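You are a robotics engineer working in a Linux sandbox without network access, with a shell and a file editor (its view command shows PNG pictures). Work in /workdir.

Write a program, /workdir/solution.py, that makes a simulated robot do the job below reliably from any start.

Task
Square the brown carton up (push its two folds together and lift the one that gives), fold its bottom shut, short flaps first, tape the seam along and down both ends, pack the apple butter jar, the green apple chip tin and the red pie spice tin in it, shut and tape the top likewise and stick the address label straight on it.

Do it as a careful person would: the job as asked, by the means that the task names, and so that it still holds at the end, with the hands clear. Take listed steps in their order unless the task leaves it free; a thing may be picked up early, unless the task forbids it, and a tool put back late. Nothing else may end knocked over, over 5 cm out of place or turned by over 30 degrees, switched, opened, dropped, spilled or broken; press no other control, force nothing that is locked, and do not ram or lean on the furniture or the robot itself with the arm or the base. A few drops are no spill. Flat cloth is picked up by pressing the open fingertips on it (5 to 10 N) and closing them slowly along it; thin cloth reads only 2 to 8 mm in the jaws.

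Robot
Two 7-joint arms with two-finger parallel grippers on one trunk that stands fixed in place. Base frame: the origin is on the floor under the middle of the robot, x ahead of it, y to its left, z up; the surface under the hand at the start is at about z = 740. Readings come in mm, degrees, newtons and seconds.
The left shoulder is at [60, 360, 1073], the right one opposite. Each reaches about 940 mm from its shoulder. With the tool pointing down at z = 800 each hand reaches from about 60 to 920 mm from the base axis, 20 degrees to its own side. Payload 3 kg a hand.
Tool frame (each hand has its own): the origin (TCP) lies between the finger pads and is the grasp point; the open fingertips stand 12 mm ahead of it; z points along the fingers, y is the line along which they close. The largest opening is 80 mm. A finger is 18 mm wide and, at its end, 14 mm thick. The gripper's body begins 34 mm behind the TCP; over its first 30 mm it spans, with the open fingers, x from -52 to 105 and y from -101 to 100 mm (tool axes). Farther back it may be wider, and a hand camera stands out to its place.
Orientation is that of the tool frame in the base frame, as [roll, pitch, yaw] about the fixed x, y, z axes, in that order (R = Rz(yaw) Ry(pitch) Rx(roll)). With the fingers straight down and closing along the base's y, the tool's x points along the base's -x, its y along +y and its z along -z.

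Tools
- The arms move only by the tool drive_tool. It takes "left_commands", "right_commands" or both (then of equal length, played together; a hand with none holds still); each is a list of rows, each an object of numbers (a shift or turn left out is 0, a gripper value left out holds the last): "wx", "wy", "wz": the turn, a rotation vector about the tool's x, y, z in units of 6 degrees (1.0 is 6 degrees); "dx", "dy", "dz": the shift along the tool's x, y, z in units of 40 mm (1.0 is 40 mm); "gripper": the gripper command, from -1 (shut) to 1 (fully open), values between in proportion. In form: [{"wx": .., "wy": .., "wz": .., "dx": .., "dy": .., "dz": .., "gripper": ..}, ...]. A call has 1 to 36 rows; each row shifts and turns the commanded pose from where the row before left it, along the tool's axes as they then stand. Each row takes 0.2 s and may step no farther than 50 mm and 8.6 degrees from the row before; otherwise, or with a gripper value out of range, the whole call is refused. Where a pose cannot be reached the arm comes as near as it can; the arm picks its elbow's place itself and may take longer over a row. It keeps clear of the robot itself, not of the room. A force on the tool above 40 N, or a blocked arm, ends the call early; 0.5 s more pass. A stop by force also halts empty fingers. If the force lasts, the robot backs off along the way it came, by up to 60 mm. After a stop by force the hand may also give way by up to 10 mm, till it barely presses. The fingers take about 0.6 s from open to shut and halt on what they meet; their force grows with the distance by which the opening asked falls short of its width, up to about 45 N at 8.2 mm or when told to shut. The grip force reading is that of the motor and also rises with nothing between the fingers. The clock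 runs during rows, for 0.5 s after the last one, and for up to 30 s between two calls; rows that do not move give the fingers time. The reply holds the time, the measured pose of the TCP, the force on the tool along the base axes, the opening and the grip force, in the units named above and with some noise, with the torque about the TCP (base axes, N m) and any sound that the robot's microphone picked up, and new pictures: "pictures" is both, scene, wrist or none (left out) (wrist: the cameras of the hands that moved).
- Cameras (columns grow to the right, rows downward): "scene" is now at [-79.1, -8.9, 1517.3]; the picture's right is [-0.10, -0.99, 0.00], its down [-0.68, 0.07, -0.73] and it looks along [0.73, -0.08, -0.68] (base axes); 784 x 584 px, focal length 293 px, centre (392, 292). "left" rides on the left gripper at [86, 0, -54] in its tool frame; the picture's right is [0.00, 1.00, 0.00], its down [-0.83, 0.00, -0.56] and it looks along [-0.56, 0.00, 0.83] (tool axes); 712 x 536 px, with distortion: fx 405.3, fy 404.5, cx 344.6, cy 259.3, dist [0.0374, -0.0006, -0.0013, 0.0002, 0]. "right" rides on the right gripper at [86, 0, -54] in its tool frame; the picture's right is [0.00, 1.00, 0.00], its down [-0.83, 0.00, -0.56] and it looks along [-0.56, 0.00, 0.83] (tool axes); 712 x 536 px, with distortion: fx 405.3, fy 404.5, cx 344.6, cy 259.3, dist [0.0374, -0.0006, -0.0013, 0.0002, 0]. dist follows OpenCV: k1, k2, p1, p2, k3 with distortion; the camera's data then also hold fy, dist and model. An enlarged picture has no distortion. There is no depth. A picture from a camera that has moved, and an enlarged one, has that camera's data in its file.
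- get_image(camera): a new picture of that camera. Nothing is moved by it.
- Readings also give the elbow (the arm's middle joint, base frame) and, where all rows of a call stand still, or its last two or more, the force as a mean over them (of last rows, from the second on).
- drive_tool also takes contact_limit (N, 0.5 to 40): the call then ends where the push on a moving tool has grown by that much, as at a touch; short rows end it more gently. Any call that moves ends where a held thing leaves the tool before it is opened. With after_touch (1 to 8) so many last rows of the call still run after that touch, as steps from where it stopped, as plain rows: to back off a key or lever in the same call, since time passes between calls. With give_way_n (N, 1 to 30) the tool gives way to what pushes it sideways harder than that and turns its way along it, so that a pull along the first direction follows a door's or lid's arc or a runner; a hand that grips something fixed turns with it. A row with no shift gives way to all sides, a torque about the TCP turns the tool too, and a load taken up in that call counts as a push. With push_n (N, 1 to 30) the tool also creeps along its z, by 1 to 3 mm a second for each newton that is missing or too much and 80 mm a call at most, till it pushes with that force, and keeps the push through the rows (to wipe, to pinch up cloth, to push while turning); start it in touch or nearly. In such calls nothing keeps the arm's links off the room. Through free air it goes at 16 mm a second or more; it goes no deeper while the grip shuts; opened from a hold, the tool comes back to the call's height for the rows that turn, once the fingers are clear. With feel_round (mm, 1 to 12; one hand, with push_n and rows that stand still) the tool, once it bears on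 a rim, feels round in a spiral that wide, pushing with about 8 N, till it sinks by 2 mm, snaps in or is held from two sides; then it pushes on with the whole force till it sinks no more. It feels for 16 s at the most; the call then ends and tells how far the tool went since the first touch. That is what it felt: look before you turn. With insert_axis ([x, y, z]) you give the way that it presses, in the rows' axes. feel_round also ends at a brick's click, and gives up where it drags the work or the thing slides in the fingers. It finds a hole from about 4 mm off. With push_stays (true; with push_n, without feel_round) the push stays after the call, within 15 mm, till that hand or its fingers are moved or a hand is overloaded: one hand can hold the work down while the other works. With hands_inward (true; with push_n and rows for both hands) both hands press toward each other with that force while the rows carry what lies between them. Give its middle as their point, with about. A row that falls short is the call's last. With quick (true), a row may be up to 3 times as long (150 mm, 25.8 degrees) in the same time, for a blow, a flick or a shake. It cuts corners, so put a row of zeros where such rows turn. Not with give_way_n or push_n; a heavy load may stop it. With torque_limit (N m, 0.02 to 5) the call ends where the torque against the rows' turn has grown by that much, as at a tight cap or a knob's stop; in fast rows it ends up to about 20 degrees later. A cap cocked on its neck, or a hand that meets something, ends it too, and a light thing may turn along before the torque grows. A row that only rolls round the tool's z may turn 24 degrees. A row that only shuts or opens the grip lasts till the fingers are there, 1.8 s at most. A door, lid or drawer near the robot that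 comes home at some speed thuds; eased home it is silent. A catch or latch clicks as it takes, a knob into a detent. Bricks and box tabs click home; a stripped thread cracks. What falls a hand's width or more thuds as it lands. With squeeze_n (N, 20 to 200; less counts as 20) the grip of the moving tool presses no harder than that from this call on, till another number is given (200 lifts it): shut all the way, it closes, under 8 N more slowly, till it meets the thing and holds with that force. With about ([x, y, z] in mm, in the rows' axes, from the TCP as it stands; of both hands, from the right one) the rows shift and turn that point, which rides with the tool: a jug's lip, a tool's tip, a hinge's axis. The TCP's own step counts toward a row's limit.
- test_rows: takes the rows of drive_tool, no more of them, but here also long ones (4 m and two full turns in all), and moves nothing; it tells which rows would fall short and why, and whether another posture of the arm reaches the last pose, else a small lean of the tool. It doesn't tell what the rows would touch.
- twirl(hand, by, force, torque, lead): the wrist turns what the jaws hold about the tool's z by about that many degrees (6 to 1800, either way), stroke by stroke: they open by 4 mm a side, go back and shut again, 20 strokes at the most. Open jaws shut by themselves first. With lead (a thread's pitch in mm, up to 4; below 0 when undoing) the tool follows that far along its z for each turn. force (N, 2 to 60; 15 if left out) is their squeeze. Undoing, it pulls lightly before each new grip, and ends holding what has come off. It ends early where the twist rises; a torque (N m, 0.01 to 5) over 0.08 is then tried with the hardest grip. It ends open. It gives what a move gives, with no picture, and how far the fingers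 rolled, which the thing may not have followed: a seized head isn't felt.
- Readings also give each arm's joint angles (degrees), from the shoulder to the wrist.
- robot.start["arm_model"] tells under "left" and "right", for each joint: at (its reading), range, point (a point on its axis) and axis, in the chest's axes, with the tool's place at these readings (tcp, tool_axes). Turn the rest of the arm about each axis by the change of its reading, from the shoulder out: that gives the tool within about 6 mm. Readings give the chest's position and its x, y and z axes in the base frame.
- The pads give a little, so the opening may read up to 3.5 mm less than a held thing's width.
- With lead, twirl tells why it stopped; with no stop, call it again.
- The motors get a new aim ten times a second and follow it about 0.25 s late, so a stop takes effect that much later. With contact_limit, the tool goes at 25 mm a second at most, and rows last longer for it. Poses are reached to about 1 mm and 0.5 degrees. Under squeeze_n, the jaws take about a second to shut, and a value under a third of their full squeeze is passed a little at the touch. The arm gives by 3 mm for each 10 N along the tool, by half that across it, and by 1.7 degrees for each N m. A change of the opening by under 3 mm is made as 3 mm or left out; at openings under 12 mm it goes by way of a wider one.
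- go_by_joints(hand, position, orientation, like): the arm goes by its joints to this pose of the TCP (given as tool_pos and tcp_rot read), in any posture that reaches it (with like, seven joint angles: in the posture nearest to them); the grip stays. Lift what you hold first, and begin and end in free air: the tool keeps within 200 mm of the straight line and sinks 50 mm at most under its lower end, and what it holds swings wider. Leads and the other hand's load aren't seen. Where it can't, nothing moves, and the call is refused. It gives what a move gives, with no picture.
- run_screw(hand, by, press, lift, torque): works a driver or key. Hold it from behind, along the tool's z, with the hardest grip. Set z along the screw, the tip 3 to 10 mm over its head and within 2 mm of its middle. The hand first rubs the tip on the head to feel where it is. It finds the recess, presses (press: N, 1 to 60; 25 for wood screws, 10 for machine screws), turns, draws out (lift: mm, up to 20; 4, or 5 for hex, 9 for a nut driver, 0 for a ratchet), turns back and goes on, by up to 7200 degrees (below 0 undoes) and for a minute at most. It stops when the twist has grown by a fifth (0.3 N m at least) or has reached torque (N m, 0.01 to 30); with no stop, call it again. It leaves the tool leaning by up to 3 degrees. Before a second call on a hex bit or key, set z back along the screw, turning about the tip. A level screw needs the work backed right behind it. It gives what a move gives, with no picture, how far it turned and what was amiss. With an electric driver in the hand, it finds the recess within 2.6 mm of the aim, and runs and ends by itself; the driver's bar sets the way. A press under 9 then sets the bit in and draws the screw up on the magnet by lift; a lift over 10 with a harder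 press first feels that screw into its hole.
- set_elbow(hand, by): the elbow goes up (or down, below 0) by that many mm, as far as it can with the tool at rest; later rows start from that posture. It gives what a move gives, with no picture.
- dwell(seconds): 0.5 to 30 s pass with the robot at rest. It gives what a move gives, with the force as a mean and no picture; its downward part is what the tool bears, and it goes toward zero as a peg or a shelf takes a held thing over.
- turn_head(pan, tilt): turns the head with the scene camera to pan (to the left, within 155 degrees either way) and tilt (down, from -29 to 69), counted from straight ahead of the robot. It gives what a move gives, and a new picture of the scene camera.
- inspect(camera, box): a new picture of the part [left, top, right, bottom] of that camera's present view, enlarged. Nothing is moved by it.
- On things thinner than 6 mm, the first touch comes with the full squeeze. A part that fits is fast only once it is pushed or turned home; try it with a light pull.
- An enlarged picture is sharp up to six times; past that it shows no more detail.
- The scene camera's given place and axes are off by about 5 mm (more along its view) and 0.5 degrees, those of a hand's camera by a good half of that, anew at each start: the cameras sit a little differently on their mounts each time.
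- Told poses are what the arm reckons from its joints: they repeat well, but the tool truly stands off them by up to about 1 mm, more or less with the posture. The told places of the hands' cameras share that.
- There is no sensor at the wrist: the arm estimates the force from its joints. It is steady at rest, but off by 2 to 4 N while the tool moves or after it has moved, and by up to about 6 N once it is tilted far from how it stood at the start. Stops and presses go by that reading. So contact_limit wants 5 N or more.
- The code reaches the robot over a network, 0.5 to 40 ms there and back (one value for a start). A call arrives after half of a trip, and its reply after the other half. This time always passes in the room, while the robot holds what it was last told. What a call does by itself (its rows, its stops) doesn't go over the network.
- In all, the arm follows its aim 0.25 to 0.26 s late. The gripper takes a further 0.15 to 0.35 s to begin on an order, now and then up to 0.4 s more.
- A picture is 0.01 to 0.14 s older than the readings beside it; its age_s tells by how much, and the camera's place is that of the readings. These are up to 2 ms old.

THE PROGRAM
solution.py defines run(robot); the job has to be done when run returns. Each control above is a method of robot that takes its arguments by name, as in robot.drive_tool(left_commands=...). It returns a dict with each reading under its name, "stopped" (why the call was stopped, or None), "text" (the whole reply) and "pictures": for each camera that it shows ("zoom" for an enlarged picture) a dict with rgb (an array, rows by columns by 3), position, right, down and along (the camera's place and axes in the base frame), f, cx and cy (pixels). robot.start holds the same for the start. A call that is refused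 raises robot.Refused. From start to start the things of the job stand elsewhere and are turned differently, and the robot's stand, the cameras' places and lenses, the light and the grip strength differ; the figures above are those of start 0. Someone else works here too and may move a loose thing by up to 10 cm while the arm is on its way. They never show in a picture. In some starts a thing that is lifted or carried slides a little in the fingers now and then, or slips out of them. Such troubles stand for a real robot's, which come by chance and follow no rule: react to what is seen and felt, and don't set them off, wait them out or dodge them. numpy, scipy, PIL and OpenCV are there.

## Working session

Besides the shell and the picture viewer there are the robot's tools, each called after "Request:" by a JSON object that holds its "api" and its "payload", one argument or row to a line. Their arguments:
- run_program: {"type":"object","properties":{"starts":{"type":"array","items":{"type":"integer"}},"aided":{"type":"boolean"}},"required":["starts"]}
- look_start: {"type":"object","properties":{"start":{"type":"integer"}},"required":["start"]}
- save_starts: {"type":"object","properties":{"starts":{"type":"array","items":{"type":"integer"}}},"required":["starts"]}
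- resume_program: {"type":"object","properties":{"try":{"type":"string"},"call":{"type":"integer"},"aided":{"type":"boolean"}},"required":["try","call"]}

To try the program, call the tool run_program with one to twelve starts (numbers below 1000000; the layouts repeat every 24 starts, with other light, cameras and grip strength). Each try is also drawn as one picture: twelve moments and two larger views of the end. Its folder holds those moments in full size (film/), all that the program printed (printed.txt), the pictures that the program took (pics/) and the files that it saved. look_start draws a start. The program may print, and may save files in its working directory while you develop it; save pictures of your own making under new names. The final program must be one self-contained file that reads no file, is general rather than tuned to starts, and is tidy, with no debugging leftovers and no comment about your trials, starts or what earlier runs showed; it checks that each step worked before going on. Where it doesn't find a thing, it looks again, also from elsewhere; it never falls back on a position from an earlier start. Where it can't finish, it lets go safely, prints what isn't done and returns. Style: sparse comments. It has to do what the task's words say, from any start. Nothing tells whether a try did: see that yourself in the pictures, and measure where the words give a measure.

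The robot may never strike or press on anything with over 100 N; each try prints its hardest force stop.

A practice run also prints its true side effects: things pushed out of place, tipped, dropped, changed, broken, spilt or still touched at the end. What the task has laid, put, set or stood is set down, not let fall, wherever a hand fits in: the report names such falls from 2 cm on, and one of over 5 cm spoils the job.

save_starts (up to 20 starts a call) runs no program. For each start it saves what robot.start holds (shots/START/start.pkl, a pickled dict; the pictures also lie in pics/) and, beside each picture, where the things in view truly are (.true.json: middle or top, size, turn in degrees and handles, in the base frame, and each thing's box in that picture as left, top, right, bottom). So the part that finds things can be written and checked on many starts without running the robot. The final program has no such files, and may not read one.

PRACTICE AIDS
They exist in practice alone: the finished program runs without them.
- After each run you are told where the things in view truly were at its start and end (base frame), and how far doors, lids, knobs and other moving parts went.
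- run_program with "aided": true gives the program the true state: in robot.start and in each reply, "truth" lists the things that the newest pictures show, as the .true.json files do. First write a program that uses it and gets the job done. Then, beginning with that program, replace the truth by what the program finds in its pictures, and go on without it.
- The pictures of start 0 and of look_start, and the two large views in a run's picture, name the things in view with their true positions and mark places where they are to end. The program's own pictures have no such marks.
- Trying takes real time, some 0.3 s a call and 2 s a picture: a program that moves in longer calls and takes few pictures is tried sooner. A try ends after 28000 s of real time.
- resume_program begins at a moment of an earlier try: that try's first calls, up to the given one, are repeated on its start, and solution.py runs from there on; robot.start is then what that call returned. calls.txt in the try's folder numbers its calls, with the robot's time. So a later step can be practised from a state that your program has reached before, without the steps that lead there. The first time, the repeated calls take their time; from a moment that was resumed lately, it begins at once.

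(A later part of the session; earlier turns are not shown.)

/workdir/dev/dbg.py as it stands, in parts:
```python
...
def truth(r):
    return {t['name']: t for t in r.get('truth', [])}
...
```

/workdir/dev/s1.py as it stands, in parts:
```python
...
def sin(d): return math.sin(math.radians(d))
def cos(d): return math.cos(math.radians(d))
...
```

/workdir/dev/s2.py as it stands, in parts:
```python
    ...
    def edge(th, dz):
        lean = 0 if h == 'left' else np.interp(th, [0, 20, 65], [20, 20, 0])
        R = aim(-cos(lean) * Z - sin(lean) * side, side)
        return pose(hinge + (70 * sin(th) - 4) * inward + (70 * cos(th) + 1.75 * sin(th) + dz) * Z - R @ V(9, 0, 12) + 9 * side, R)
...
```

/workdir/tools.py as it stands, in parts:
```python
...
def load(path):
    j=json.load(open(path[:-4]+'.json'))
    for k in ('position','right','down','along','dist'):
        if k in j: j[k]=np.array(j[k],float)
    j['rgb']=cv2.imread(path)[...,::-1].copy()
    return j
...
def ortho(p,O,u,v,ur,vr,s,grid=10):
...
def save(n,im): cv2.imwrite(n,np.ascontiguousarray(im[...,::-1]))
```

View /workdir/v/a.png

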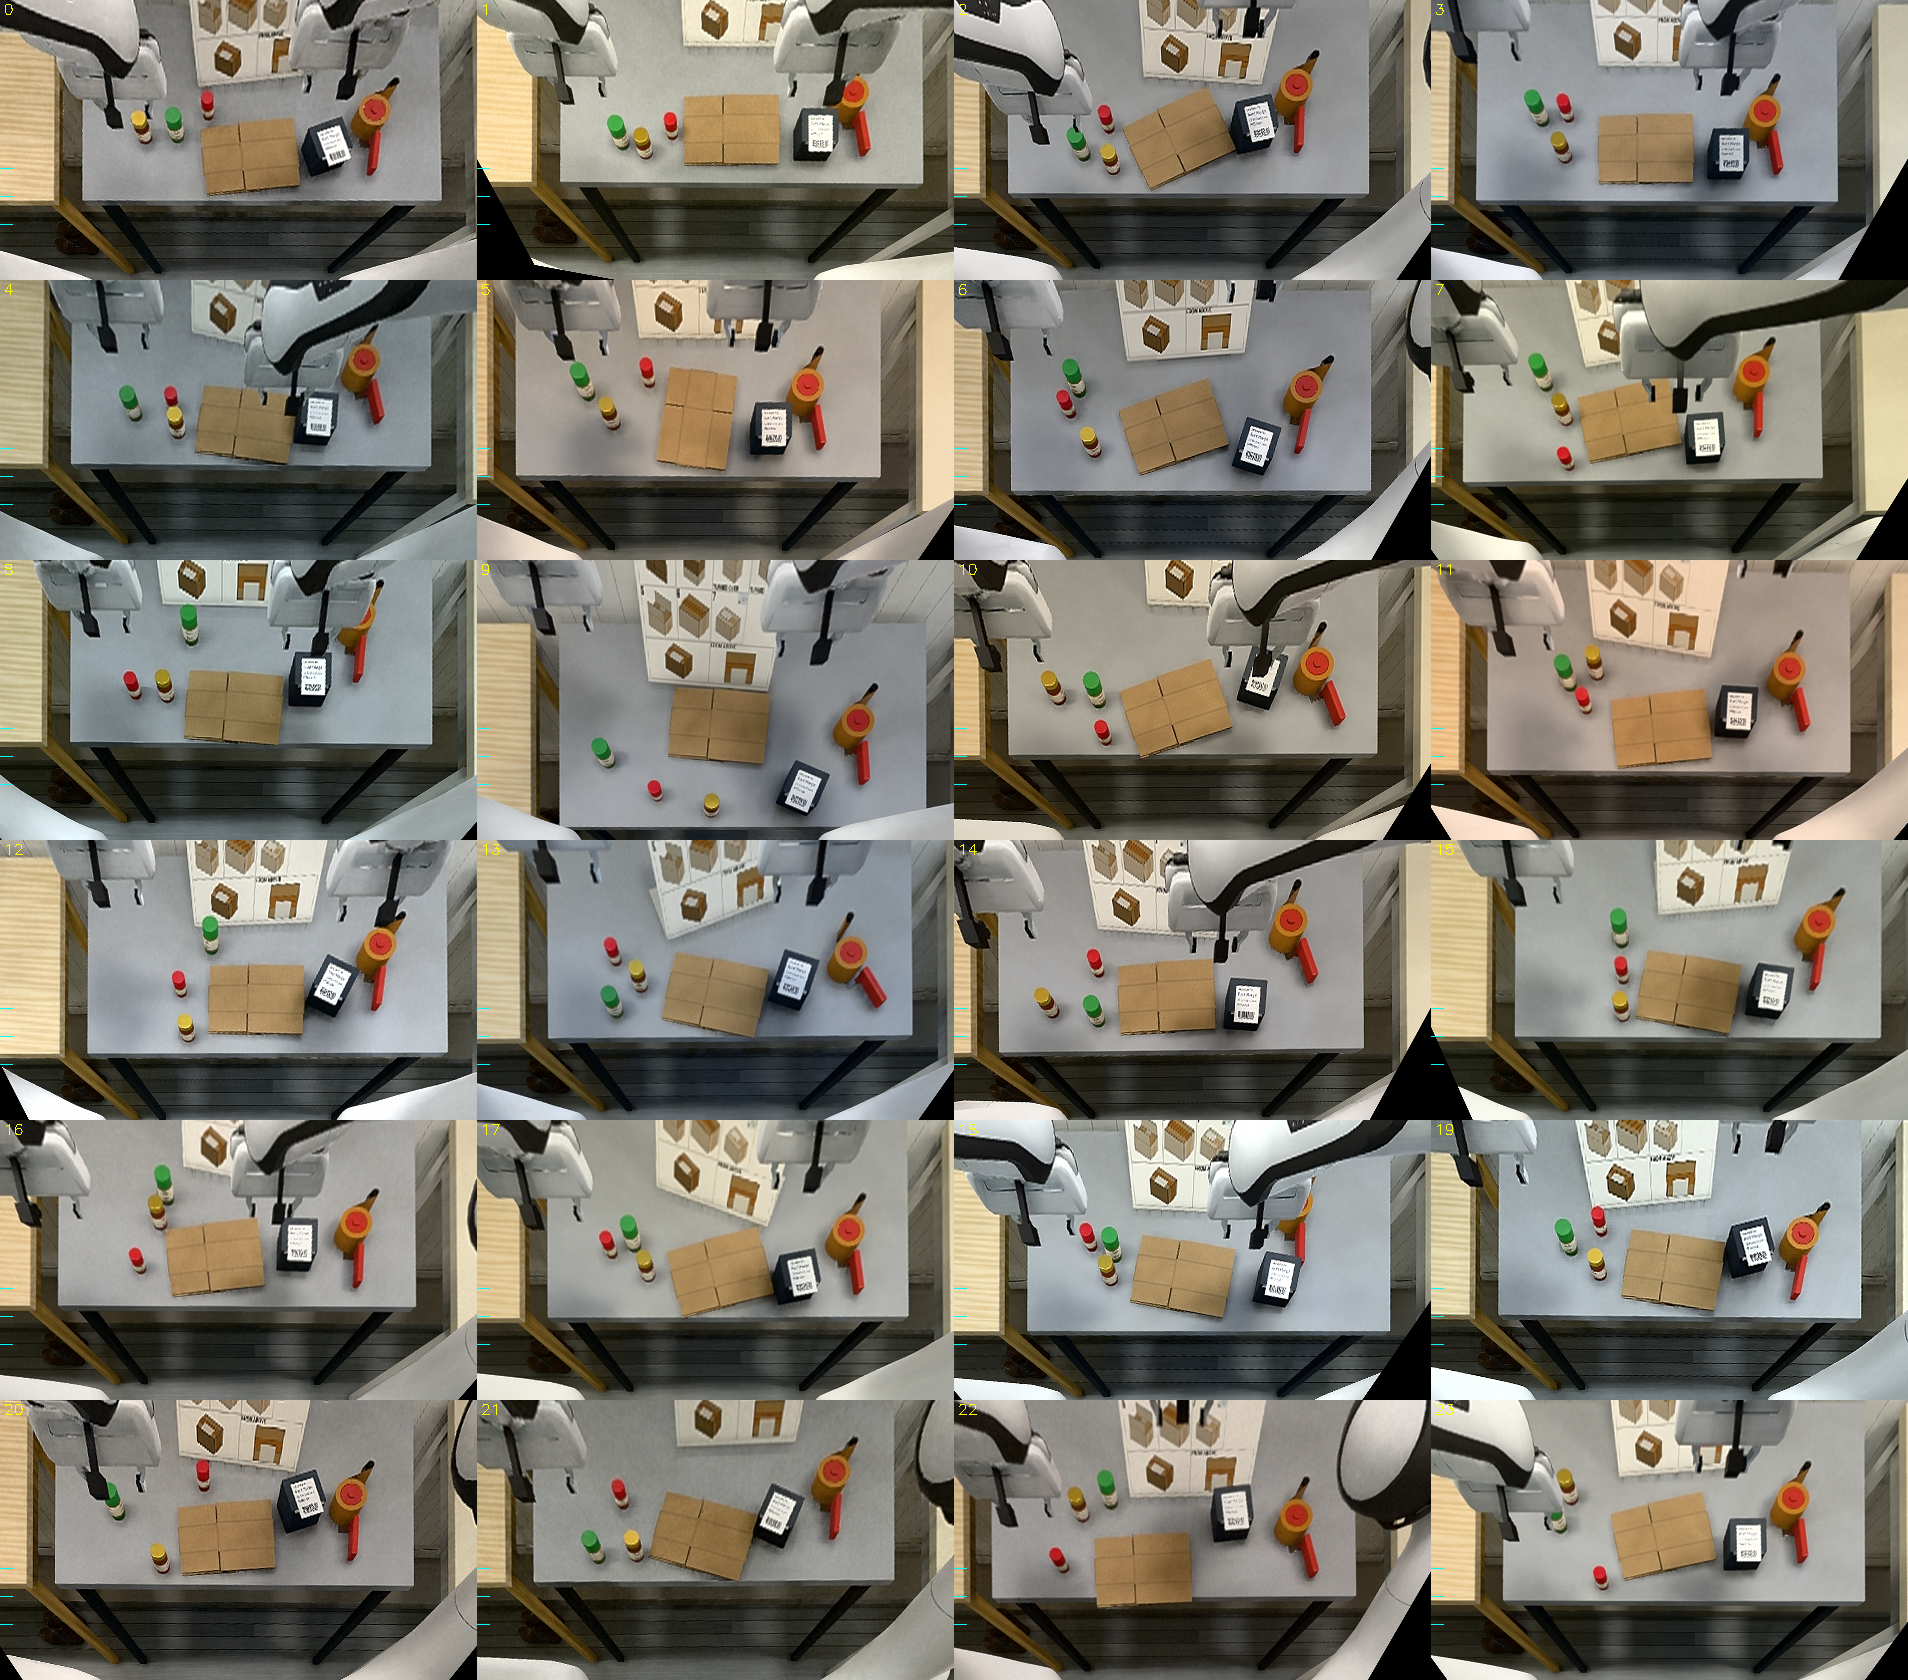

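```bash
cd /workdir; python3 - <<'EOF'
from tools import *
import math
c=np.array([646,-33,751.]); e=np.array([math.cos(math.radians(-85)),math.sin(math.radians(-85)),0]); f=np.cross([0,0,1],e)
ims=[]
for n in ('009_left','012_left'):
    p=load(f'runs/036_start0/pics/{n}.png')
    ims.append(ortho(p,c,e,f,(-130,270),(-140,140),2.4,10))
a=np.hstack(ims)
T=json.load(open('runs/036_start9/truth.json')); t=T['brown carton']; print(t)
c=np.array(t['centre']); c[2]=751; e=np.array([math.cos(math.radians(t['yaw'])),math.sin(math.radians(t['yaw'])),0]); f=np.cross([0,0,1],e)
ims=[]
for n in sorted(glob.glob('runs/036_start9/pics/*left.png'))[2:4]:
    p=load(n)
    ims.append(ortho(p,c,e,f,(-130,270),(-140,140),2.4,10))
save('v/a.png',np.vstack([a,np.hstack(ims)]))
EOF
```

```text
{'name': 'brown carton', 'centre': [608.0, 5.0, 742.0], 'size': [200.0, 101.0, 4.0], 'yaw': -96.0, 'tilt': 0, 'foot_top_z': [740.0, 743.0]}
```

View /workdir/v/a.png

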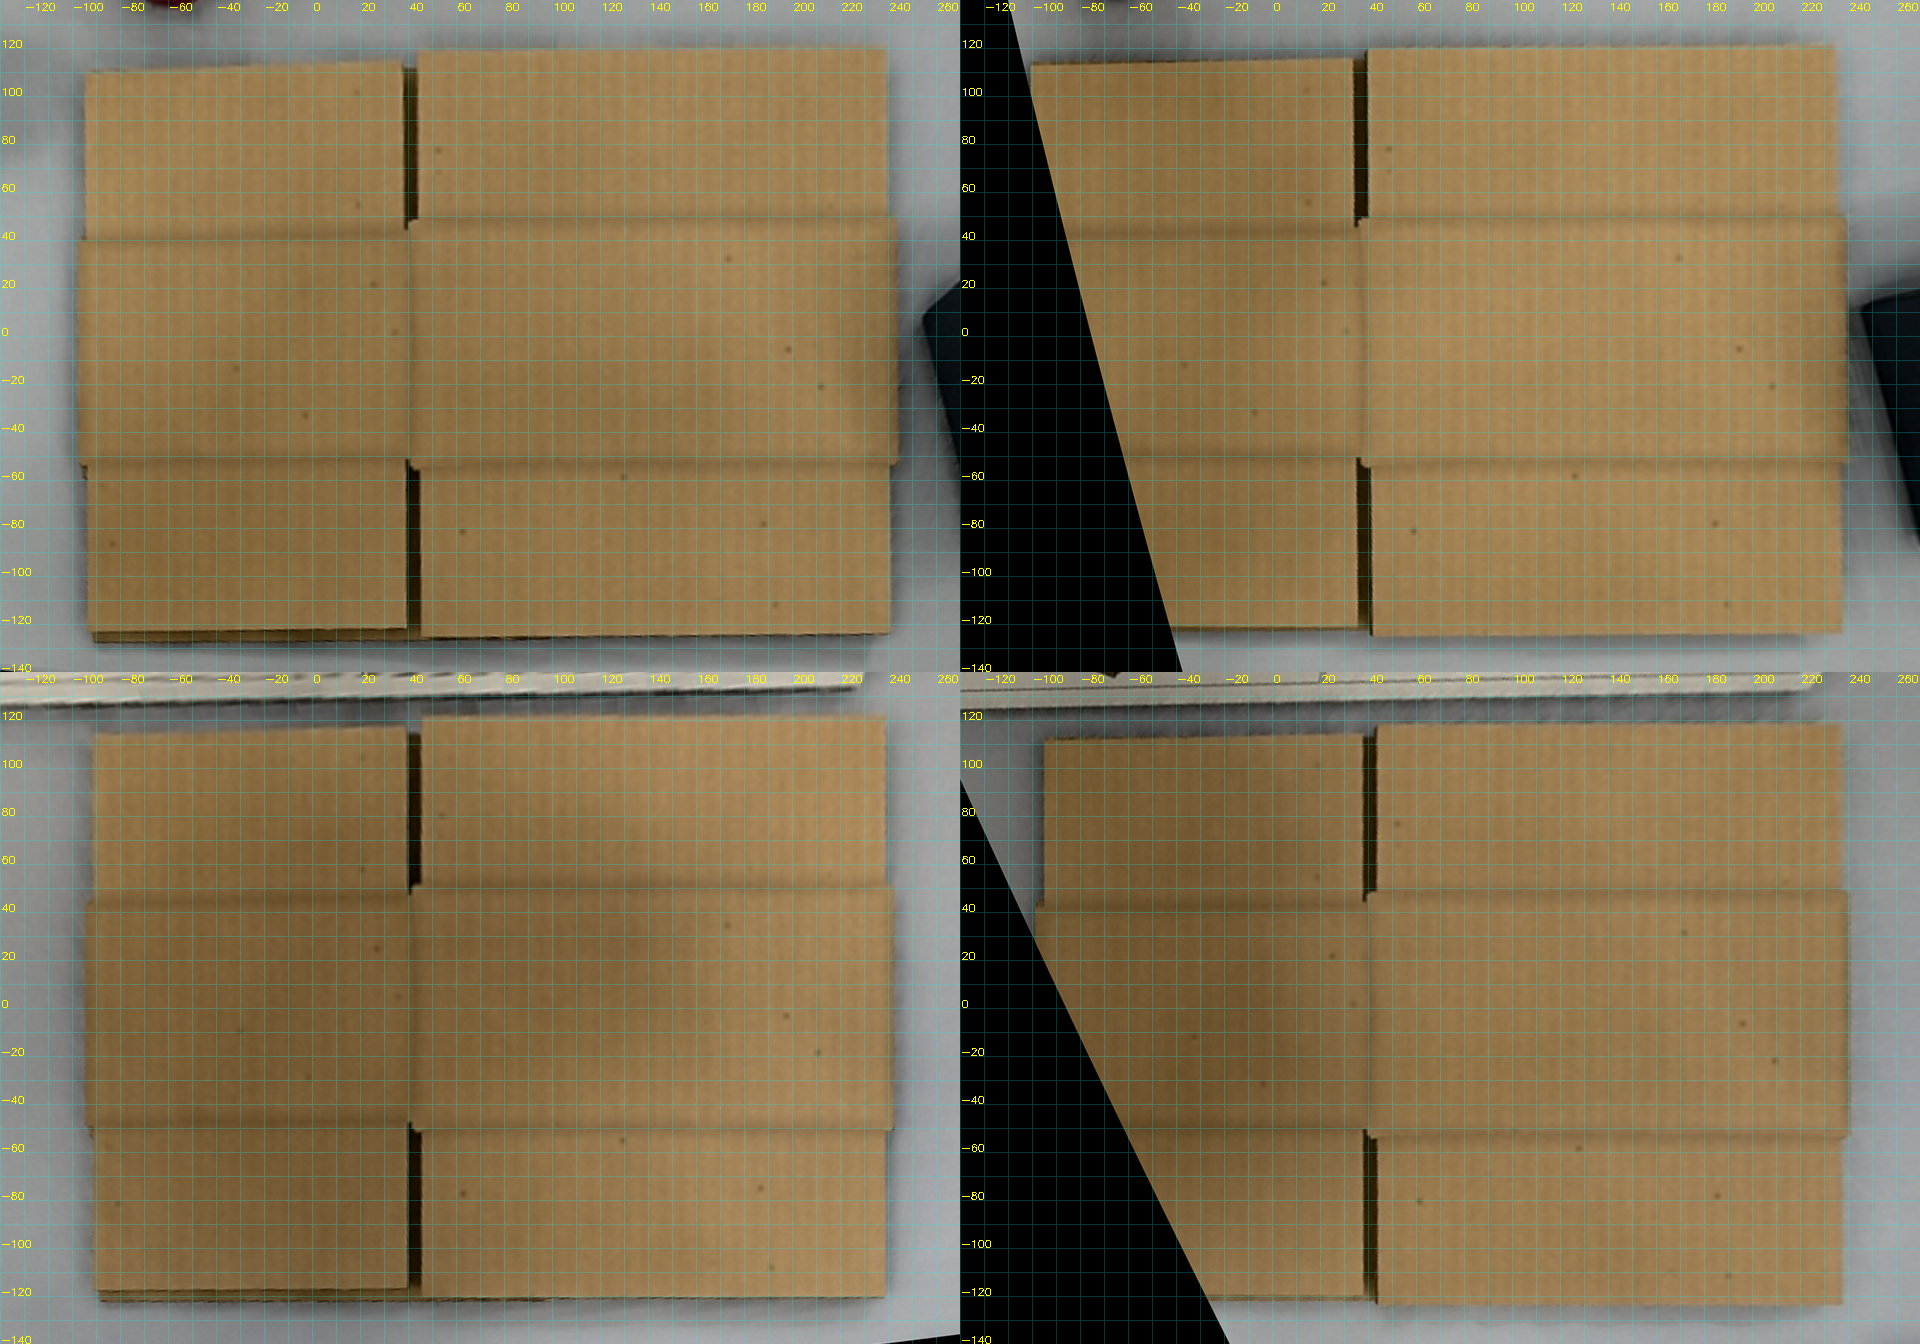

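```bash
cd /workdir; python3 - <<'EOF'
from tools import *
import math
T=json.load(open('runs/036_start0/truth.json'))
ims=[]
p=load('runs/036_start0/pics/004_zoom.png')
for n,h in (('apple butter jar',66),('green apple chip tin',70),('red pie spice tin',55)):
    c=np.array(T[n]['centre']); c[2]=740
    d=c-p['position']; d[2]=0; d/=np.linalg.norm(d); r=np.cross(d,[0,0,1])
    a=ortho(p,c-d*T[n]['size'][0]/2,r,[0,0,1],(-40,40),(-15,115),4,10)
    q=load('runs/036_start0/pics/017_left.png')
    b=ortho(q,c+[0,0,h],[0,-1,0],[1,0,0],(-40,40),(-75,55),4,10)
    ims+= [a,b]
a=np.hstack(ims)
ims=[]
for s,n,z in ((0,'015_right',787),(0,'015_right',795)):
    t=json.load(open(f'runs/036_start{s}/truth.json'))['red tape gun']
    c=np.array(t['centre']); c[2]=z; e=np.array([math.cos(math.radians(t['yaw'])),math.sin(math.radians(t['yaw'])),0]); f=np.cross([0,0,1],e)
    ims.append(ortho(load(f'runs/036_start{s}/pics/{n}.png'),c,e,f,(-165,155),(-80,80),3,10))
save('v/a.png',np.vstack([a,np.hstack(ims)]))
EOF
```

```text
(no output)
```

View /workdir/v/a.png

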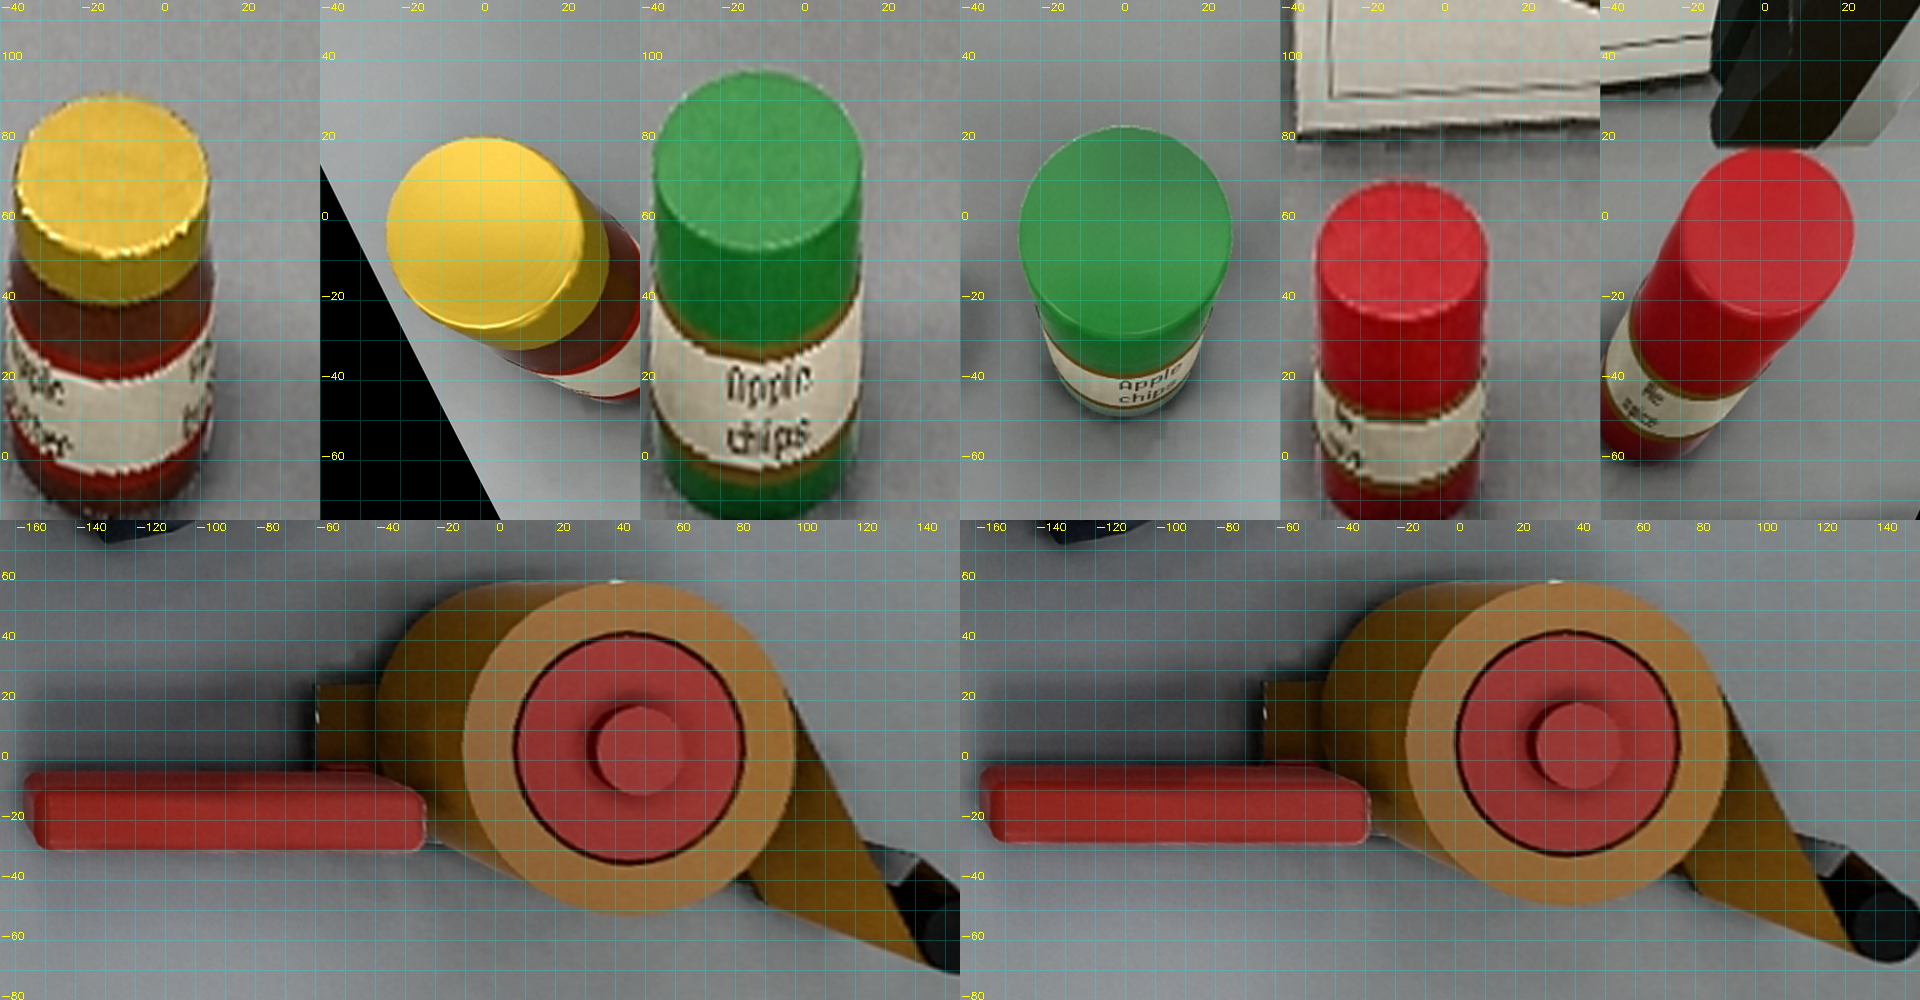

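```bash
mkdir -p /workdir/src; cd /workdir/src; cat > a_math.py <<'EOF'
"""Squares up a flat carton, tapes its bottom, packs it, tapes its top and labels it.

Lengths are in mm, angles in degrees, forces in N, all in the robot's base frame.
"""
import math
from collections import namedtuple

import cv2
import numpy as np
from scipy.spatial.transform import Rotation

X, Y, Z = np.eye(3)
HANDS = ('left', 'right')
TABLE = 740.0


class Trouble(Exception):
    """A step that did not work."""


# ---------------------------------------------------------------- geometry

def V(*values):
    return np.array(values, float)


def sin(degrees):
    return math.sin(math.radians(degrees))


def cos(degrees):
    return math.cos(math.radians(degrees))


def wrap(degrees, period=360):
    return (degrees + period / 2) % period - period / 2


def unit(v):
    return v / np.linalg.norm(v, axis=-1, keepdims=True)


def heading(azimuth):
    return V(cos(azimuth), sin(azimuth), 0)


def azimuth_of(v):
    return math.degrees(math.atan2(v[1], v[0]))


def level(p, z=TABLE):
    return V(p[0], p[1], z)


def apart(p, q):
    return math.hypot(p[0] - q[0], p[1] - q[1])


def rot(axis, degrees):
    return Rotation.from_rotvec(unit(axis) * math.radians(degrees)).as_matrix()


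def pose(p=(0, 0, 0), R=np.eye(3)):
    T = np.eye(4)
    T[:3, :3], T[:3, 3] = R, p
    return T


def inverse(T):
    return pose(-T[:3, :3].T @ T[:3, 3], T[:3, :3].T)


def carry(T, points):
    return np.asarray(points, float) @ T[:3, :3].T + T[:3, 3]


def shifted(T, d):
    return pose(T[:3, 3] + d, T[:3, :3])


def turned(T, point, axis, degrees):
    R = rot(axis, degrees)
    return pose(point + R @ (T[:3, 3] - point), R @ T[:3, :3])


def aim(z, x):
    """Tool axes with the fingers along z and the camera's side as near to x as can be."""
    z = unit(z)
    x = unit(x - (x @ z) * z)
    return np.column_stack([x, np.cross(z, x), z])


def down(azimuth):
    return aim(-Z, heading(azimuth))


def gap(A, B):
    turn = Rotation.from_matrix(A[:3, :3].T @ B[:3, :3]).magnitude()
    return np.linalg.norm(A[:3, 3] - B[:3, 3]), math.degrees(turn)


def between(A, B, t):
    w = Rotation.from_matrix(A[:3, :3].T @ B[:3, :3]).as_rotvec()
    return pose(A[:3, 3] + t * (B[:3, 3] - A[:3, 3]), A[:3, :3] @ Rotation.from_rotvec(w * t).as_matrix())


def standing(place, z=TABLE):
    """The frame of a thing at place = (x, y, azimuth)."""
    return pose(level(place, z), rot(Z, place[2]))


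def block(xs, ys, zs):
    return np.array([(x, y, z) for x in xs for y in ys for z in zs], float)


def drum(centre, radius, zs):
    return np.array([level(centre, z) + radius * heading(a) for z in zs for a in range(0, 360, 12)])
EOF
cat > b_things.py <<'EOF'


# ---------------------------------------------------------------- the things

HALF_LENGTH, HALF_WIDTH, CARD = 101.7, 71.7, 3.4
LONG_HINGE, SHORT_HINGE, FLAP = 51.0, 47.3, 70.3
LABEL_Z = TABLE + 75

# along: its place on the carton's length; tilt: how the hand leans to keep off the short flaps
Good = namedtuple('Good', 'name colour radius height lid_radius lid_height along tilt')
GOODS = (Good('apple butter jar', 'gold', 26, 66, 24.5, 13, 62, -18),
         Good('red pie spice tin', 'red', 22, 55, 22, 22, 5, 4),
         Good('green apple chip tin', 'green', 27, 70, 27, 24, -49, 33))


def carton(corner=90, plus=(0, 0, 0, 0), minus=(0, 0, 0, 0)):
    """Walls and flaps as slabs about the carton's middle: x along the long walls, z through the tube.

    corner is the angle between the walls. plus and minus give how far the flaps at either end of z
    are folded in, for the walls at +x, +y, -x and -y.
    """
    slant = 70 * heading(corner)
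    corners = [100 * X - slant, 100 * X + slant, -100 * X + slant, -100 * X - slant]
    slabs = []
    for i in range(4):
        a, b = corners[i], corners[(i + 1) % 4]
        along, half = unit(b - a), np.linalg.norm(b - a) / 2
        out = np.cross(along, Z)
        middle = (a + b) / 2 + out * CARD / 2
        hinge = LONG_HINGE if i % 2 else SHORT_HINGE
        skin = (-CARD / 2, CARD / 2)
        slabs.append(middle + block((-half, half), skin, (-hinge, hinge)) @ np.array([along, out, Z]))
        for up, folded in ((Z, plus[i]), (-Z, minus[i])):
            axes = np.array([along, cos(folded) * out + sin(folded) * up, cos(folded) * up - sin(folded) * out])
            slabs.append(middle + hinge * up + block((3 - half, half - 3), skin, (0, FLAP)) @ axes)
    return slabs


def placed(T, solids):
    return [carry(T, solid) for solid in solids]


def lying_carton(place, corner):
    """On a long wall; place gives the tube's middle and the way from the left fold to the right one."""
    return placed(standing(place, TABLE + CARD + 70 * sin(corner)) @ pose(R=rot(X, 90)), carton(corner))


def flat_carton(place):
    return lying_carton(place, 2)


def inverted_carton(place, flaps, corner=90):
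    """Standing on its open top flaps."""
    return placed(standing(place, TABLE + LONG_HINGE + FLAP), carton(corner, flaps))


def carton_on_end(place):
    """Standing on a short wall, its shut bottom ahead."""
    return placed(standing(place, TABLE + HALF_LENGTH + CARD / 2) @ pose(R=rot(Y, 90)), carton(90, (90,) * 4))


def upright_carton(place, flaps):
    return placed(standing(place, TABLE + LONG_HINGE + CARD / 2), carton(90, flaps, (90,) * 4))


def lid(good, place):
    return [drum(place, good.lid_radius, (TABLE + good.height - good.lid_height, TABLE + good.height - 0.5))]


def gun_frame(place):
    """x runs from the handle to the roller, y to the side of the roll."""
    return standing(place, TABLE + 29)


def gun_red_parts(place):
    handle = np.vstack([block((-153.5, -27), (-24, -10), (-14, 14)), block((-149.5, -31), (-28, -6), (-14, 14)),
                        block((-149.5, -31), (-24, -10), (-18, 18))])
    return placed(gun_frame(place), [handle, drum((35, 8), 36.5, (24,))])


def label_sheet(place):
    return placed(standing(place, LABEL_Z), [block((-57, 57), (-38, 38), (0,))])
EOF
cat > c_eyes.py <<'EOF'


# ---------------------------------------------------------------- pictures

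class Lens:
    """What is learnt about a camera: the table's colour in it and the error of its told place."""

    def __init__(self, mm, degrees):
        self.grey = V(150, 150, 150)
        self.error = np.zeros(6)
        self.doubt = V(mm, mm, mm, degrees, degrees, degrees)


class View:
    def __init__(self, picture, lens):
        self.lens, self.f, self.centre = lens, picture['f'], V(picture['cx'], picture['cy'])
        rgb = np.ascontiguousarray(picture['rgb'], np.uint8)
        if picture.get('dist') is not None:
            def matrix(fy):
                return np.array([[self.f, 0, picture['cx']], [0, fy, picture['cy']], [0, 0, 1]], float)
            rgb = cv2.undistort(rgb, matrix(picture['fy']), V(*picture['dist']), None, matrix(self.f))
        self.rgb = cv2.GaussianBlur(rgb.astype(np.float32), (0, 0), 0.7)
        self.size = V(rgb.shape[1], rgb.shape[0])
        axes = np.column_stack([picture['right'], picture['down'], picture['along']])
        self.told = pose(picture['position'], Rotation.from_matrix(axes).as_matrix())

    def frame(self):
        error = self.lens.error
        return self.told @ pose(error[:3], Rotation.from_rotvec(error[3:], degrees=True).as_matrix())

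    def project(self, points):
        p = carry(inverse(self.frame()), points)
        return self.centre + self.f * p[..., :2] / np.maximum(p[..., 2:], 1)

    def shows(self, uv, border=0):
        return ((uv >= border) & (uv <= self.size - 1 - border)).all(-1)

    def pixels_per_mm(self, point):
        return self.f / np.linalg.norm(point - self.told[:3, 3])

    def tone(self, colour):
        """How much each pixel is of that colour, from 0 to 1."""
        r, g, b = np.moveaxis(self.rgb / self.lens.grey.astype(np.float32), -1, 0)
        total = r + g + b + 0.4

        def ramp(value, low, high):
            return np.clip((value - low) / (high - low), 0, 1)

        warm = (r - b) / total
        if colour == 'card':
            return ramp(warm, 0.04, 0.15) * ramp((g - b) / total, 0.01, 0.05)
        if colour == 'tape':
            return ramp(warm, 0.25, 0.33) * ramp(g / (r + 0.01), 0.4, 0.5) * ramp(g / (r + 0.01), 0.78, 0.72)
        if colour == 'gold':
            return ramp((np.minimum(r, g) - b) / total, 0.13, 0.21) * ramp(g / (r + 0.01), 0.66, 0.74)
        if colour == 'green':
            return ramp((g - np.maximum(r, b)) / total, 0.03, 0.15)
        if colour == 'red':
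            return ramp((r - 1.6 * np.maximum(g, b)) / total, 0.03, 0.2)
        if colour == 'white':
            return ramp(np.minimum(r, np.minimum(g, b)), 0.3, 1.8)
        if colour == 'paper':
            return ramp(warm, 0.02, 0.04) * ramp(warm, 0.13, 0.11) * ramp(g, 0.85, 1.0)
        if colour == 'dark':
            return ramp(g, 0.6, 0.5) * ramp(warm, 0.0, -0.03)
        return ramp(abs(warm), 0.06, 0.04) * ramp(g, 0.72, 0.8)

    def learn_grey(self, points):
        """Takes the commonest colour at these points for the table's."""
        uv = self.project(points)
        colours = sample(self.rgb, uv[self.shows(uv, 4)][None])[0] + 1
        casts = colours / colours.sum(1, keepdims=True)
        plain = np.linalg.norm(casts - 1 / 3, axis=1) < 0.07
        near = np.linalg.norm(casts - np.median(casts[plain], axis=0), axis=1) < 0.015
        self.lens.grey = np.median(colours[near], axis=0)


def sample(image, uv):
    uv = uv.astype(np.float32)
    return cv2.remap(image, uv[..., 0], uv[..., 1], cv2.INTER_LINEAR, borderValue=0)


class Plan:
    """A level grid of points, for seeing a picture from straight above."""

    def __init__(self, xs, ys, z, cell=2):
        self.xs, self.ys, self.cell = np.arange(*xs, cell), np.arange(*ys, cell), cell
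        self.points = block(self.xs, self.ys, (z,)).reshape(len(self.xs), len(self.ys), 3)

    def tone(self, view, colour):
        return sample(view.tone(colour), view.project(self.points))

    def blobs(self, mask, least, opening=6, closing=0):
        """The points of each patch of at least that area, largest first."""
        mask = mask.astype(np.uint8)
        for operation, mm in ((cv2.MORPH_CLOSE, closing), (cv2.MORPH_OPEN, opening)):
            mask = cv2.morphologyEx(mask, operation, np.ones((int(mm / self.cell) | 1,) * 2, np.uint8))
        _, labels, stats, _ = cv2.connectedComponentsWithStats(mask, connectivity=4)
        areas = stats[1:, cv2.CC_STAT_AREA] * self.cell ** 2
        return [self.points[labels == i + 1][:, :2] for i in np.argsort(-areas) if areas[i] >= least]


def rectangle(points):
    """Middle, azimuth of the long side, length and width of the least rectangle round the points."""
    middle, (a, b), azimuth = cv2.minAreaRect(points.astype(np.float32))
    return V(*middle), azimuth + (90 if b > a else 0), max(a, b), min(a, b)


def silhouette(view, solids):
    cover = np.zeros(view.rgb.shape[:2], np.uint8)
    for solid in solids:
        hull = cv2.convexHull(np.clip(view.project(solid), -2e3, 4e3).astype(np.float32))
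        cv2.fillConvexPoly(cover, np.round(hull * 16).astype(np.int32), 1, shift=4)
    return cover


class Outline:
    """Points on the outline of convex solids, each matched to the picture's nearest falling edge."""

    def __init__(self, view, tone, solids, reach):
        self.view, corners = view, np.vstack(solids)
        self.scale = view.pixels_per_mm(corners.mean(0))
        uv = view.project(corners)
        spacing = max(3, np.ptp(uv, axis=0).sum() / 150)
        rows, first = [], 0
        for solid in solids:
            hull = first + cv2.convexHull(uv[first:first + len(solid)].astype(np.float32), returnPoints=False)[:, 0]
            for i, j in zip(hull, np.roll(hull, -1)):
                n = min(200, int(np.linalg.norm(uv[j] - uv[i]) / spacing + 0.7))
                rows += [(i, j, (k + 0.5) / n) for k in range(n)]
            first += len(solid)
        rows = np.array(rows).reshape(-1, 3)
        self.i, self.j, self.t = rows[:, 0].astype(int), rows[:, 1].astype(int), rows[:, 2:]
        self.normal = unit(uv[self.j] - uv[self.i])[:, ::-1] * V(1, -1)
        here = self.points(corners)
        beyond = here[:, None] + V(2, 2 + 4 * self.scale)[:, None] * self.normal[:, None]
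        keep = view.shows(here, 8) & ~sample(silhouette(view, solids), beyond).any(1)
        self.count = max(keep.sum(), 1)
        offsets = np.arange(-reach * self.scale - 2, reach * self.scale + 2.1, 0.5)
        profile = sample(tone, here[:, None] + offsets[:, None] * self.normal[:, None])
        fall, offsets = np.maximum(profile[:, :-6] - profile[:, 6:], 0), offsets[3:-3]
        peak = (fall * (1 - 0.4 * abs(offsets) / offsets[-1])).argmax(1)
        strength = fall[np.arange(len(fall)), peak]
        weight = np.maximum(fall - strength[:, None] / 2, 0) * (abs(offsets - offsets[peak, None]) < 3.1) + 1e-9
        self.edge = here + ((weight @ offsets) / weight.sum(1))[:, None] * self.normal
        self.keep = keep & (strength > 0.25 * np.ptp(np.percentile(profile, (5, 95))) + 0.04) & view.shows(self.edge, 6)

    def points(self, corners):
        return self.view.project(corners[self.i] * (1 - self.t) + corners[self.j] * self.t)

    def misfit(self, corners):
        return ((self.points(corners) - self.edge) * self.normal).sum(1)[self.keep] / self.scale


def fit(shape, start, views, colour, reaches=(14, 6, 3, 2), lenses=(), doubt=30):
    """Fits the parameters of shape, and the errors of the given lenses, to its outline in the views.

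    Returns the parameters and the share of the outline that matches, in the worst view.
    """
    n, tones = len(start), [view.tone(colour) for view in views]
    prior = np.concatenate([start, np.zeros(6 * len(lenses))])
    doubts = np.concatenate([np.broadcast_to(doubt, n)] + [lens.doubt for lens in lenses])
    p = np.concatenate([start] + [lens.error for lens in lenses])

    def corners(q):
        for k, lens in enumerate(lenses):
            lens.error = q[n + 6 * k:n + 6 * k + 6]
        return np.vstack(shape(q[:n]))

    def misfit(q):
        points = corners(q)
        return np.concatenate([outline.misfit(points) for outline in outlines])

    for reach in reaches:
        outlines = [Outline(view, tone, shape(p[:n]), reach) for view, tone in zip(views, tones)]
        r = misfit(p)
        J = np.column_stack([(misfit(p + 0.05 * axis) - r) / 0.05 for axis in np.eye(len(p))])
        step = np.zeros(len(p))
        for width in np.geomspace(reach, reach / 4, 5):
            weighted = J.T * (0.4 / (1 + ((r + J @ step) / width) ** 2))
            step = np.linalg.solve(weighted @ J + np.diag(doubts ** -2.0), -weighted @ r - (p - prior) / doubts ** 2)
        p = p + step
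        points = corners(p)
    return p[:n], min((abs(o.misfit(points)) < 1.2 + 0.7 / o.scale).sum() / o.count for o in outlines)


def best_fit(shape, starts, view, colour, least, **options):
    fits = [fit(shape, start, [view], colour, **options) for start in starts]
    place, share = max(fits, key=lambda f: f[1], default=(None, 0))
    return place if share >= least else None


def share_of(view, colour, points):
    return float(sample(view.tone(colour), view.project(points)[None]).mean())


# ---------------------------------------------------------------- finding things

Table = namedtuple('Table', 'front left leaflet')


def find_table(view):
    view.learn_grey(Plan((560, 800), (-560, 480), TABLE, 8).points.reshape(-1, 3))
    plan = Plan((200, 1150), (-700, 900), TABLE, 4)
    bare = plan.tone(view, 'table') > 0.5
    front = plan.xs[np.argmax(bare[:, abs(plan.ys) < 300].mean(1) > 0.3)] + 6
    strip = bare[(plan.xs > front + 10) & (plan.xs < front + 100)].mean(0) > 0.3
    off = np.convolve(strip, np.ones(20), 'full')[19:] == 0
    left = plan.ys[np.argmax(off & (plan.ys > 350))] - 4
    behind = (plan.points[..., 0] > front + 250) & (plan.points[..., 0] < front + 620) & (abs(plan.points[..., 1]) < 450)
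    sheets = plan.blobs((plan.tone(view, 'paper') > 0.5) & behind, 8000, 20, 12)
    leaflet = cv2.convexHull(sheets[0].astype(np.float32))[:, 0] if sheets else None
    return Table(front, left, leaflet)


def table_plan(table, z):
    return Plan((table.front - 70, table.front + 600), (table.left - 1320, table.left + 10), z)


def find_flat_carton(view, table):
    plan = table_plan(table, TABLE + 9)
    for blob in plan.blobs(plan.tone(view, 'card') > 0.5, 50000, 30, 10)[:2]:
        middle, azimuth, _, _ = rectangle(blob)
        place = best_fit(flat_carton, [V(*middle, azimuth)], view, 'card', 0.6, reaches=(20, 14, 6, 3, 2))
        if place is None:
            continue
        # The dark slots between the flaps lie nearer to the left fold.
        light = [share_of(view, 'white', carry(standing(place), block((x,), (-100, -85, -70, 70, 85, 100), (11,))))
                 for x in (-30, 30)]
        return V(*place[:2], wrap(place[2] + (0 if light[0] < light[1] else 180)))
    return None


def find_good(view, table, good, others=()):
    plan = table_plan(table, TABLE + good.height - 8)
    starts = [blob.mean(0) for blob in plan.blobs(plan.tone(view, good.colour) > 0.5, 900, 14)]
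    starts = [p for p in starts if all(apart(p, q) > reach for q, reach in others)]
    return best_fit(lambda p: lid(good, p), starts[:5], view, good.colour, 0.6)


def find_gun(view, table):
    plan = table_plan(table, TABLE + 50)
    blobs = plan.blobs(plan.tone(view, 'red') > 0.5, 1500, 8)[:6]
    starts = []
    for hub in blobs:
        for handle in blobs:
            way = hub.mean(0) - handle.mean(0)
            if 100 < np.linalg.norm(way) < 165 and rectangle(handle)[2] > 100:
                azimuth = azimuth_of(way) + wrap(rectangle(handle)[1] - azimuth_of(way), 180)
                starts.append(V(*(hub.mean(0) - (rot(Z, azimuth) @ V(35, 8, 0))[:2]), azimuth))
    return best_fit(gun_red_parts, starts, view, 'red', 0.6)


def find_label(view, table):
    """The label's middle and the azimuth from its free end to the end that lies on the feeder."""
    plan = table_plan(table, LABEL_Z)
    dark, white = plan.tone(view, 'dark') > 0.5, plan.tone(view, 'white')
    for feeder in plan.blobs(dark & (plan.points[..., 0] > table.front + 5), 4000, 8, 4)[:4]:
        hull = cv2.convexHull(feeder.astype(np.float32))
        if cv2.contourArea(hull) > 35000:
            continue
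        near = np.linalg.norm(plan.points[..., :2] - hull[:, 0].mean(0), axis=-1) < 130
        for sheet in plan.blobs(near & (white > 0.85 * np.percentile(white[near], 95)), 4000, 10, 14)[:1]:
            middle, azimuth, _, _ = rectangle(sheet)
            place = best_fit(label_sheet, [V(*middle, azimuth)], view, 'white', 0.6, reaches=(5, 3, 2))
            if place is not None:
                ends = [share_of(view, 'dark', carry(standing(place, LABEL_Z), block((x,), range(-45, 46, 5), (0,))))
                        + share_of(view, 'dark', carry(standing(place, LABEL_Z), block((x * 0.8,), (-48, 48), (0,))))
                        for x in (-66, 66)]
                return V(*place[:2], wrap(place[2] + (0 if ends[1] > ends[0] else 180)))
    return None
EOF
cd ..; cat > lib.py <<'EOF'
import glob, json, os, sys, time, pickle
for f in sorted(glob.glob('/workdir/src/[a-c]_*.py')): exec(compile(open(f).read(), f, 'exec'))
import tools
np.set_printoptions(precision=1, suppress=True, linewidth=200)
def draw(view, solids, img=None, col=(0,255,255)):
    img = np.clip(view.rgb,0,255).astype(np.uint8) if img is None else img
    for s in solids:
        h = cv2.convexHull(view.project(s).astype(np.float32))
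        cv2.polylines(img, [np.round(h*16).astype(np.int32)], True, col, 1, cv2.LINE_AA, 4)
    return img
EOF
cat > t7.py <<'EOF'
from lib import *
ims=[]
for i in range(24):
    T={t['name']:t for t in json.load(open(f'shots/{i}/pics/000_scene.true.json'))['things']}
    v=View(tools.load(f'shots/{i}/pics/000_scene.png'),Lens(5,.5))
    t0=time.time()
    tb=find_table(v); c=find_flat_carton(v,tb); g=find_gun(v,tb); l=find_label(v,tb)
    s=f'{i} front {tb.front:.0f} left {tb.left:.0f} leaf {tb.leaflet[:,0].min() if tb.leaflet is not None else None} '
    img=draw(v,[block((tb.front,tb.front+500),(tb.left-1300,tb.left),(TABLE,))]+([np.c_[tb.leaflet,np.full(len(tb.leaflet),TABLE)]] if tb.leaflet is not None else []))
    def d(p,n,off=0,yaw=0):
        if p is None: return ' NONE'
        if n not in T: return ' (%s)'%np.round(p)
        q=V(*T[n]['centre'])+off*heading(T[n]['yaw']); return ' '+str(np.r_[p[:2]-q[:2],[wrap(p[2]-T[n]['yaw']-yaw)] if len(p)>2 else []].round())
    s+='C'+d(c,'brown carton',70)+' gun'+d(g,'red tape gun')+' L'+d(l,'address label',0,90)
    if c is not None: draw(v,flat_carton(c),img)
    if g is not None: draw(v,gun_red_parts(g),img)
    if l is not None: draw(v,label_sheet(l),img)
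    for gd in GOODS:
        p=find_good(v,tb,gd,[(g,170)] if g is not None else []); s+=d(p,gd.name)
        if p is not None: draw(v,lid(gd,p),img,(255,0,255))
    print(s,'%.1fs'%(time.time()-t0))
EOF
python3 t7.py
```

```text
0 front 494 left 504 leaf 900.0 C [-16.  11.   2.] gun ([ 714. -504.   -7.]) L [-17.  16.   1.] [-17.   9.] [-22.  11.] [-18.   9.] 1.1s
1 front 206 left 488 leaf None C [0. 3. 2.] gun NONE L NONE [1. 3.] [-0.  3.] [2. 4.] 1.0s
2 front 518 left 608 leaf 916.0 C [12. 10.  2.] gun ([ 797. -399.   -2.]) L [10. 13.  0.] [12. 11.] [ 9. 10.] [11.  9.] 1.0s
3 front 494 left 640 leaf 972.0 C [-16.  -6.   1.] gun [-17.  -1.  -0.] L [-16.  -4.  -0.] [-15.  -8.] [-19. -11.] [-18. -10.] 1.0s
4 front 550 left 548 leaf 996.0 C [-9.  2.  1.] gun ([ 816. -480.   11.]) L [-11.   5. 179.] [-8.  3.] [-9. -0.] [-7. -1.] 1.0s
5 front 510 left 660 leaf 996.0 C ([698.  15. 173.]) gun ([ 732. -367.    9.]) L [0. 7. 0.] [ 4. 10.] [3. 9.] [ 7. 11.] 1.0s
6 front 454 left 596 leaf 912.0 C [-0.  4.  3.] gun [1. 9. 0.] L [-1.  6. -0.] [-2.  3.] [-4.  1.] [-2.  2.] 1.0s
7 front 494 left 684 leaf 940.0 C [-16.  -1.   1.] gun ([ 775. -334.   -1.]) L NONE [-21.  -1.] [-16.  -6.] [-25.  -6.] 1.0s
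8 front 206 left 856 leaf None C [-1.  0.  2.] gun NONE L [-3.  3. -0.] [1. 3.] [-1.  0.] NONE 1.1s
9 front 254 left 504 leaf 752.0 C [5. 3. 2.] gun [ 5. -0.  0.] L [-1.  0. -0.] [-2.  4.] [-1.  4.] [1. 7.] 1.0s
10 front 206 left 348 leaf None C [11. -2.  3.] gun ([ 737. -481.   21.]) L NONE NONE [7. 3.] [13.  6.] 1.0s
11 front 454 left 600 leaf 864.0 C [-1. -2.  2.] gun [-4.  2. -1.] L [-4. -0. -0.] [-3. -1.] [-1.  1.] [ 2. -1.] 1.1s
12 front 446 left 488 leaf 896.0 C [-10.  -4.   2.] gun ([ 732. -522.   -8.]) L [-9.  0.  0.] [-10.  -4.] [-14.  -6.] [-15.  -3.] 1.1s
13 front 506 left 544 leaf 852.0 C [ 1. -2.  3.] gun ([ 713. -523.   30.]) L [   2.   -2. -179.] [-2.  0.] [-4. -2.] [-3. -1.] 1.0s
14 front 458 left 640 leaf None C [ 2. -6.  3.] gun ([ 816. -392.   20.]) L [ 5. -7.  1.] [-3. -5.] [-3. -3.] [-2. -4.] 1.0s
15 front 506 left 500 leaf None C [-0. -3.  2.] gun ([ 807. -548.   -8.]) L [-2. -3. -0.] [-1. -0.] [-1.  0.] [ 3. -0.] 1.0s
16 front 546 left 592 leaf None C [-12.   3.   2.] gun ([ 739. -445.   -4.]) L [-17.   8.  -0.] [-15.   1.] [-15.  -4.] [-20.  -1.] 1.0s
17 front 506 left 548 leaf 828.0 C [-2.  4.  2.] gun [ 0. 11. -1.] L [-1.  7. -0.] [-3.  4.] [-6. -0.] [-4.  4.] 1.1s
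18 front 454 left 536 leaf 880.0 C [-1. -7.  3.] gun NONE L [-1. -6.  0.] [ -3. -10.] [-5. -9.] [-3. -6.] 1.0s
19 front 506 left 556 leaf 984.0 C [2. 8. 1.] gun [-1. 11. -1.] L [-1.  9. -0.] [4. 8.] [2. 9.] [5. 9.] 1.0s
20 front 550 left 604 leaf 972.0 C [-9. 10.  1.] gun [-12.  20.  -1.] L [-13.  14.  -0.] [-5. 10.] [-13.   9.] [-9.  8.] 1.0s
21 front 562 left 596 leaf None C [4. 5. 2.] gun ([ 843. -447.   -5.]) L NONE [3. 5.] [1. 5.] [3. 3.] 0.9s
22 front 506 left 664 leaf None C [-5. 13.  2.] gun ([ 698. -408.   14.]) L [-0. 14.  0.] [-2. 16.] [-4. 14.] [-2. 16.] 1.0s
23 front 494 left 540 leaf 940.0 C [-15.  -2.   2.] gun ([ 754. -470.    6.]) L [-17.  -1.  -1.] [-17.  -5.] [-14.  -4.] NONE 1.0s
```

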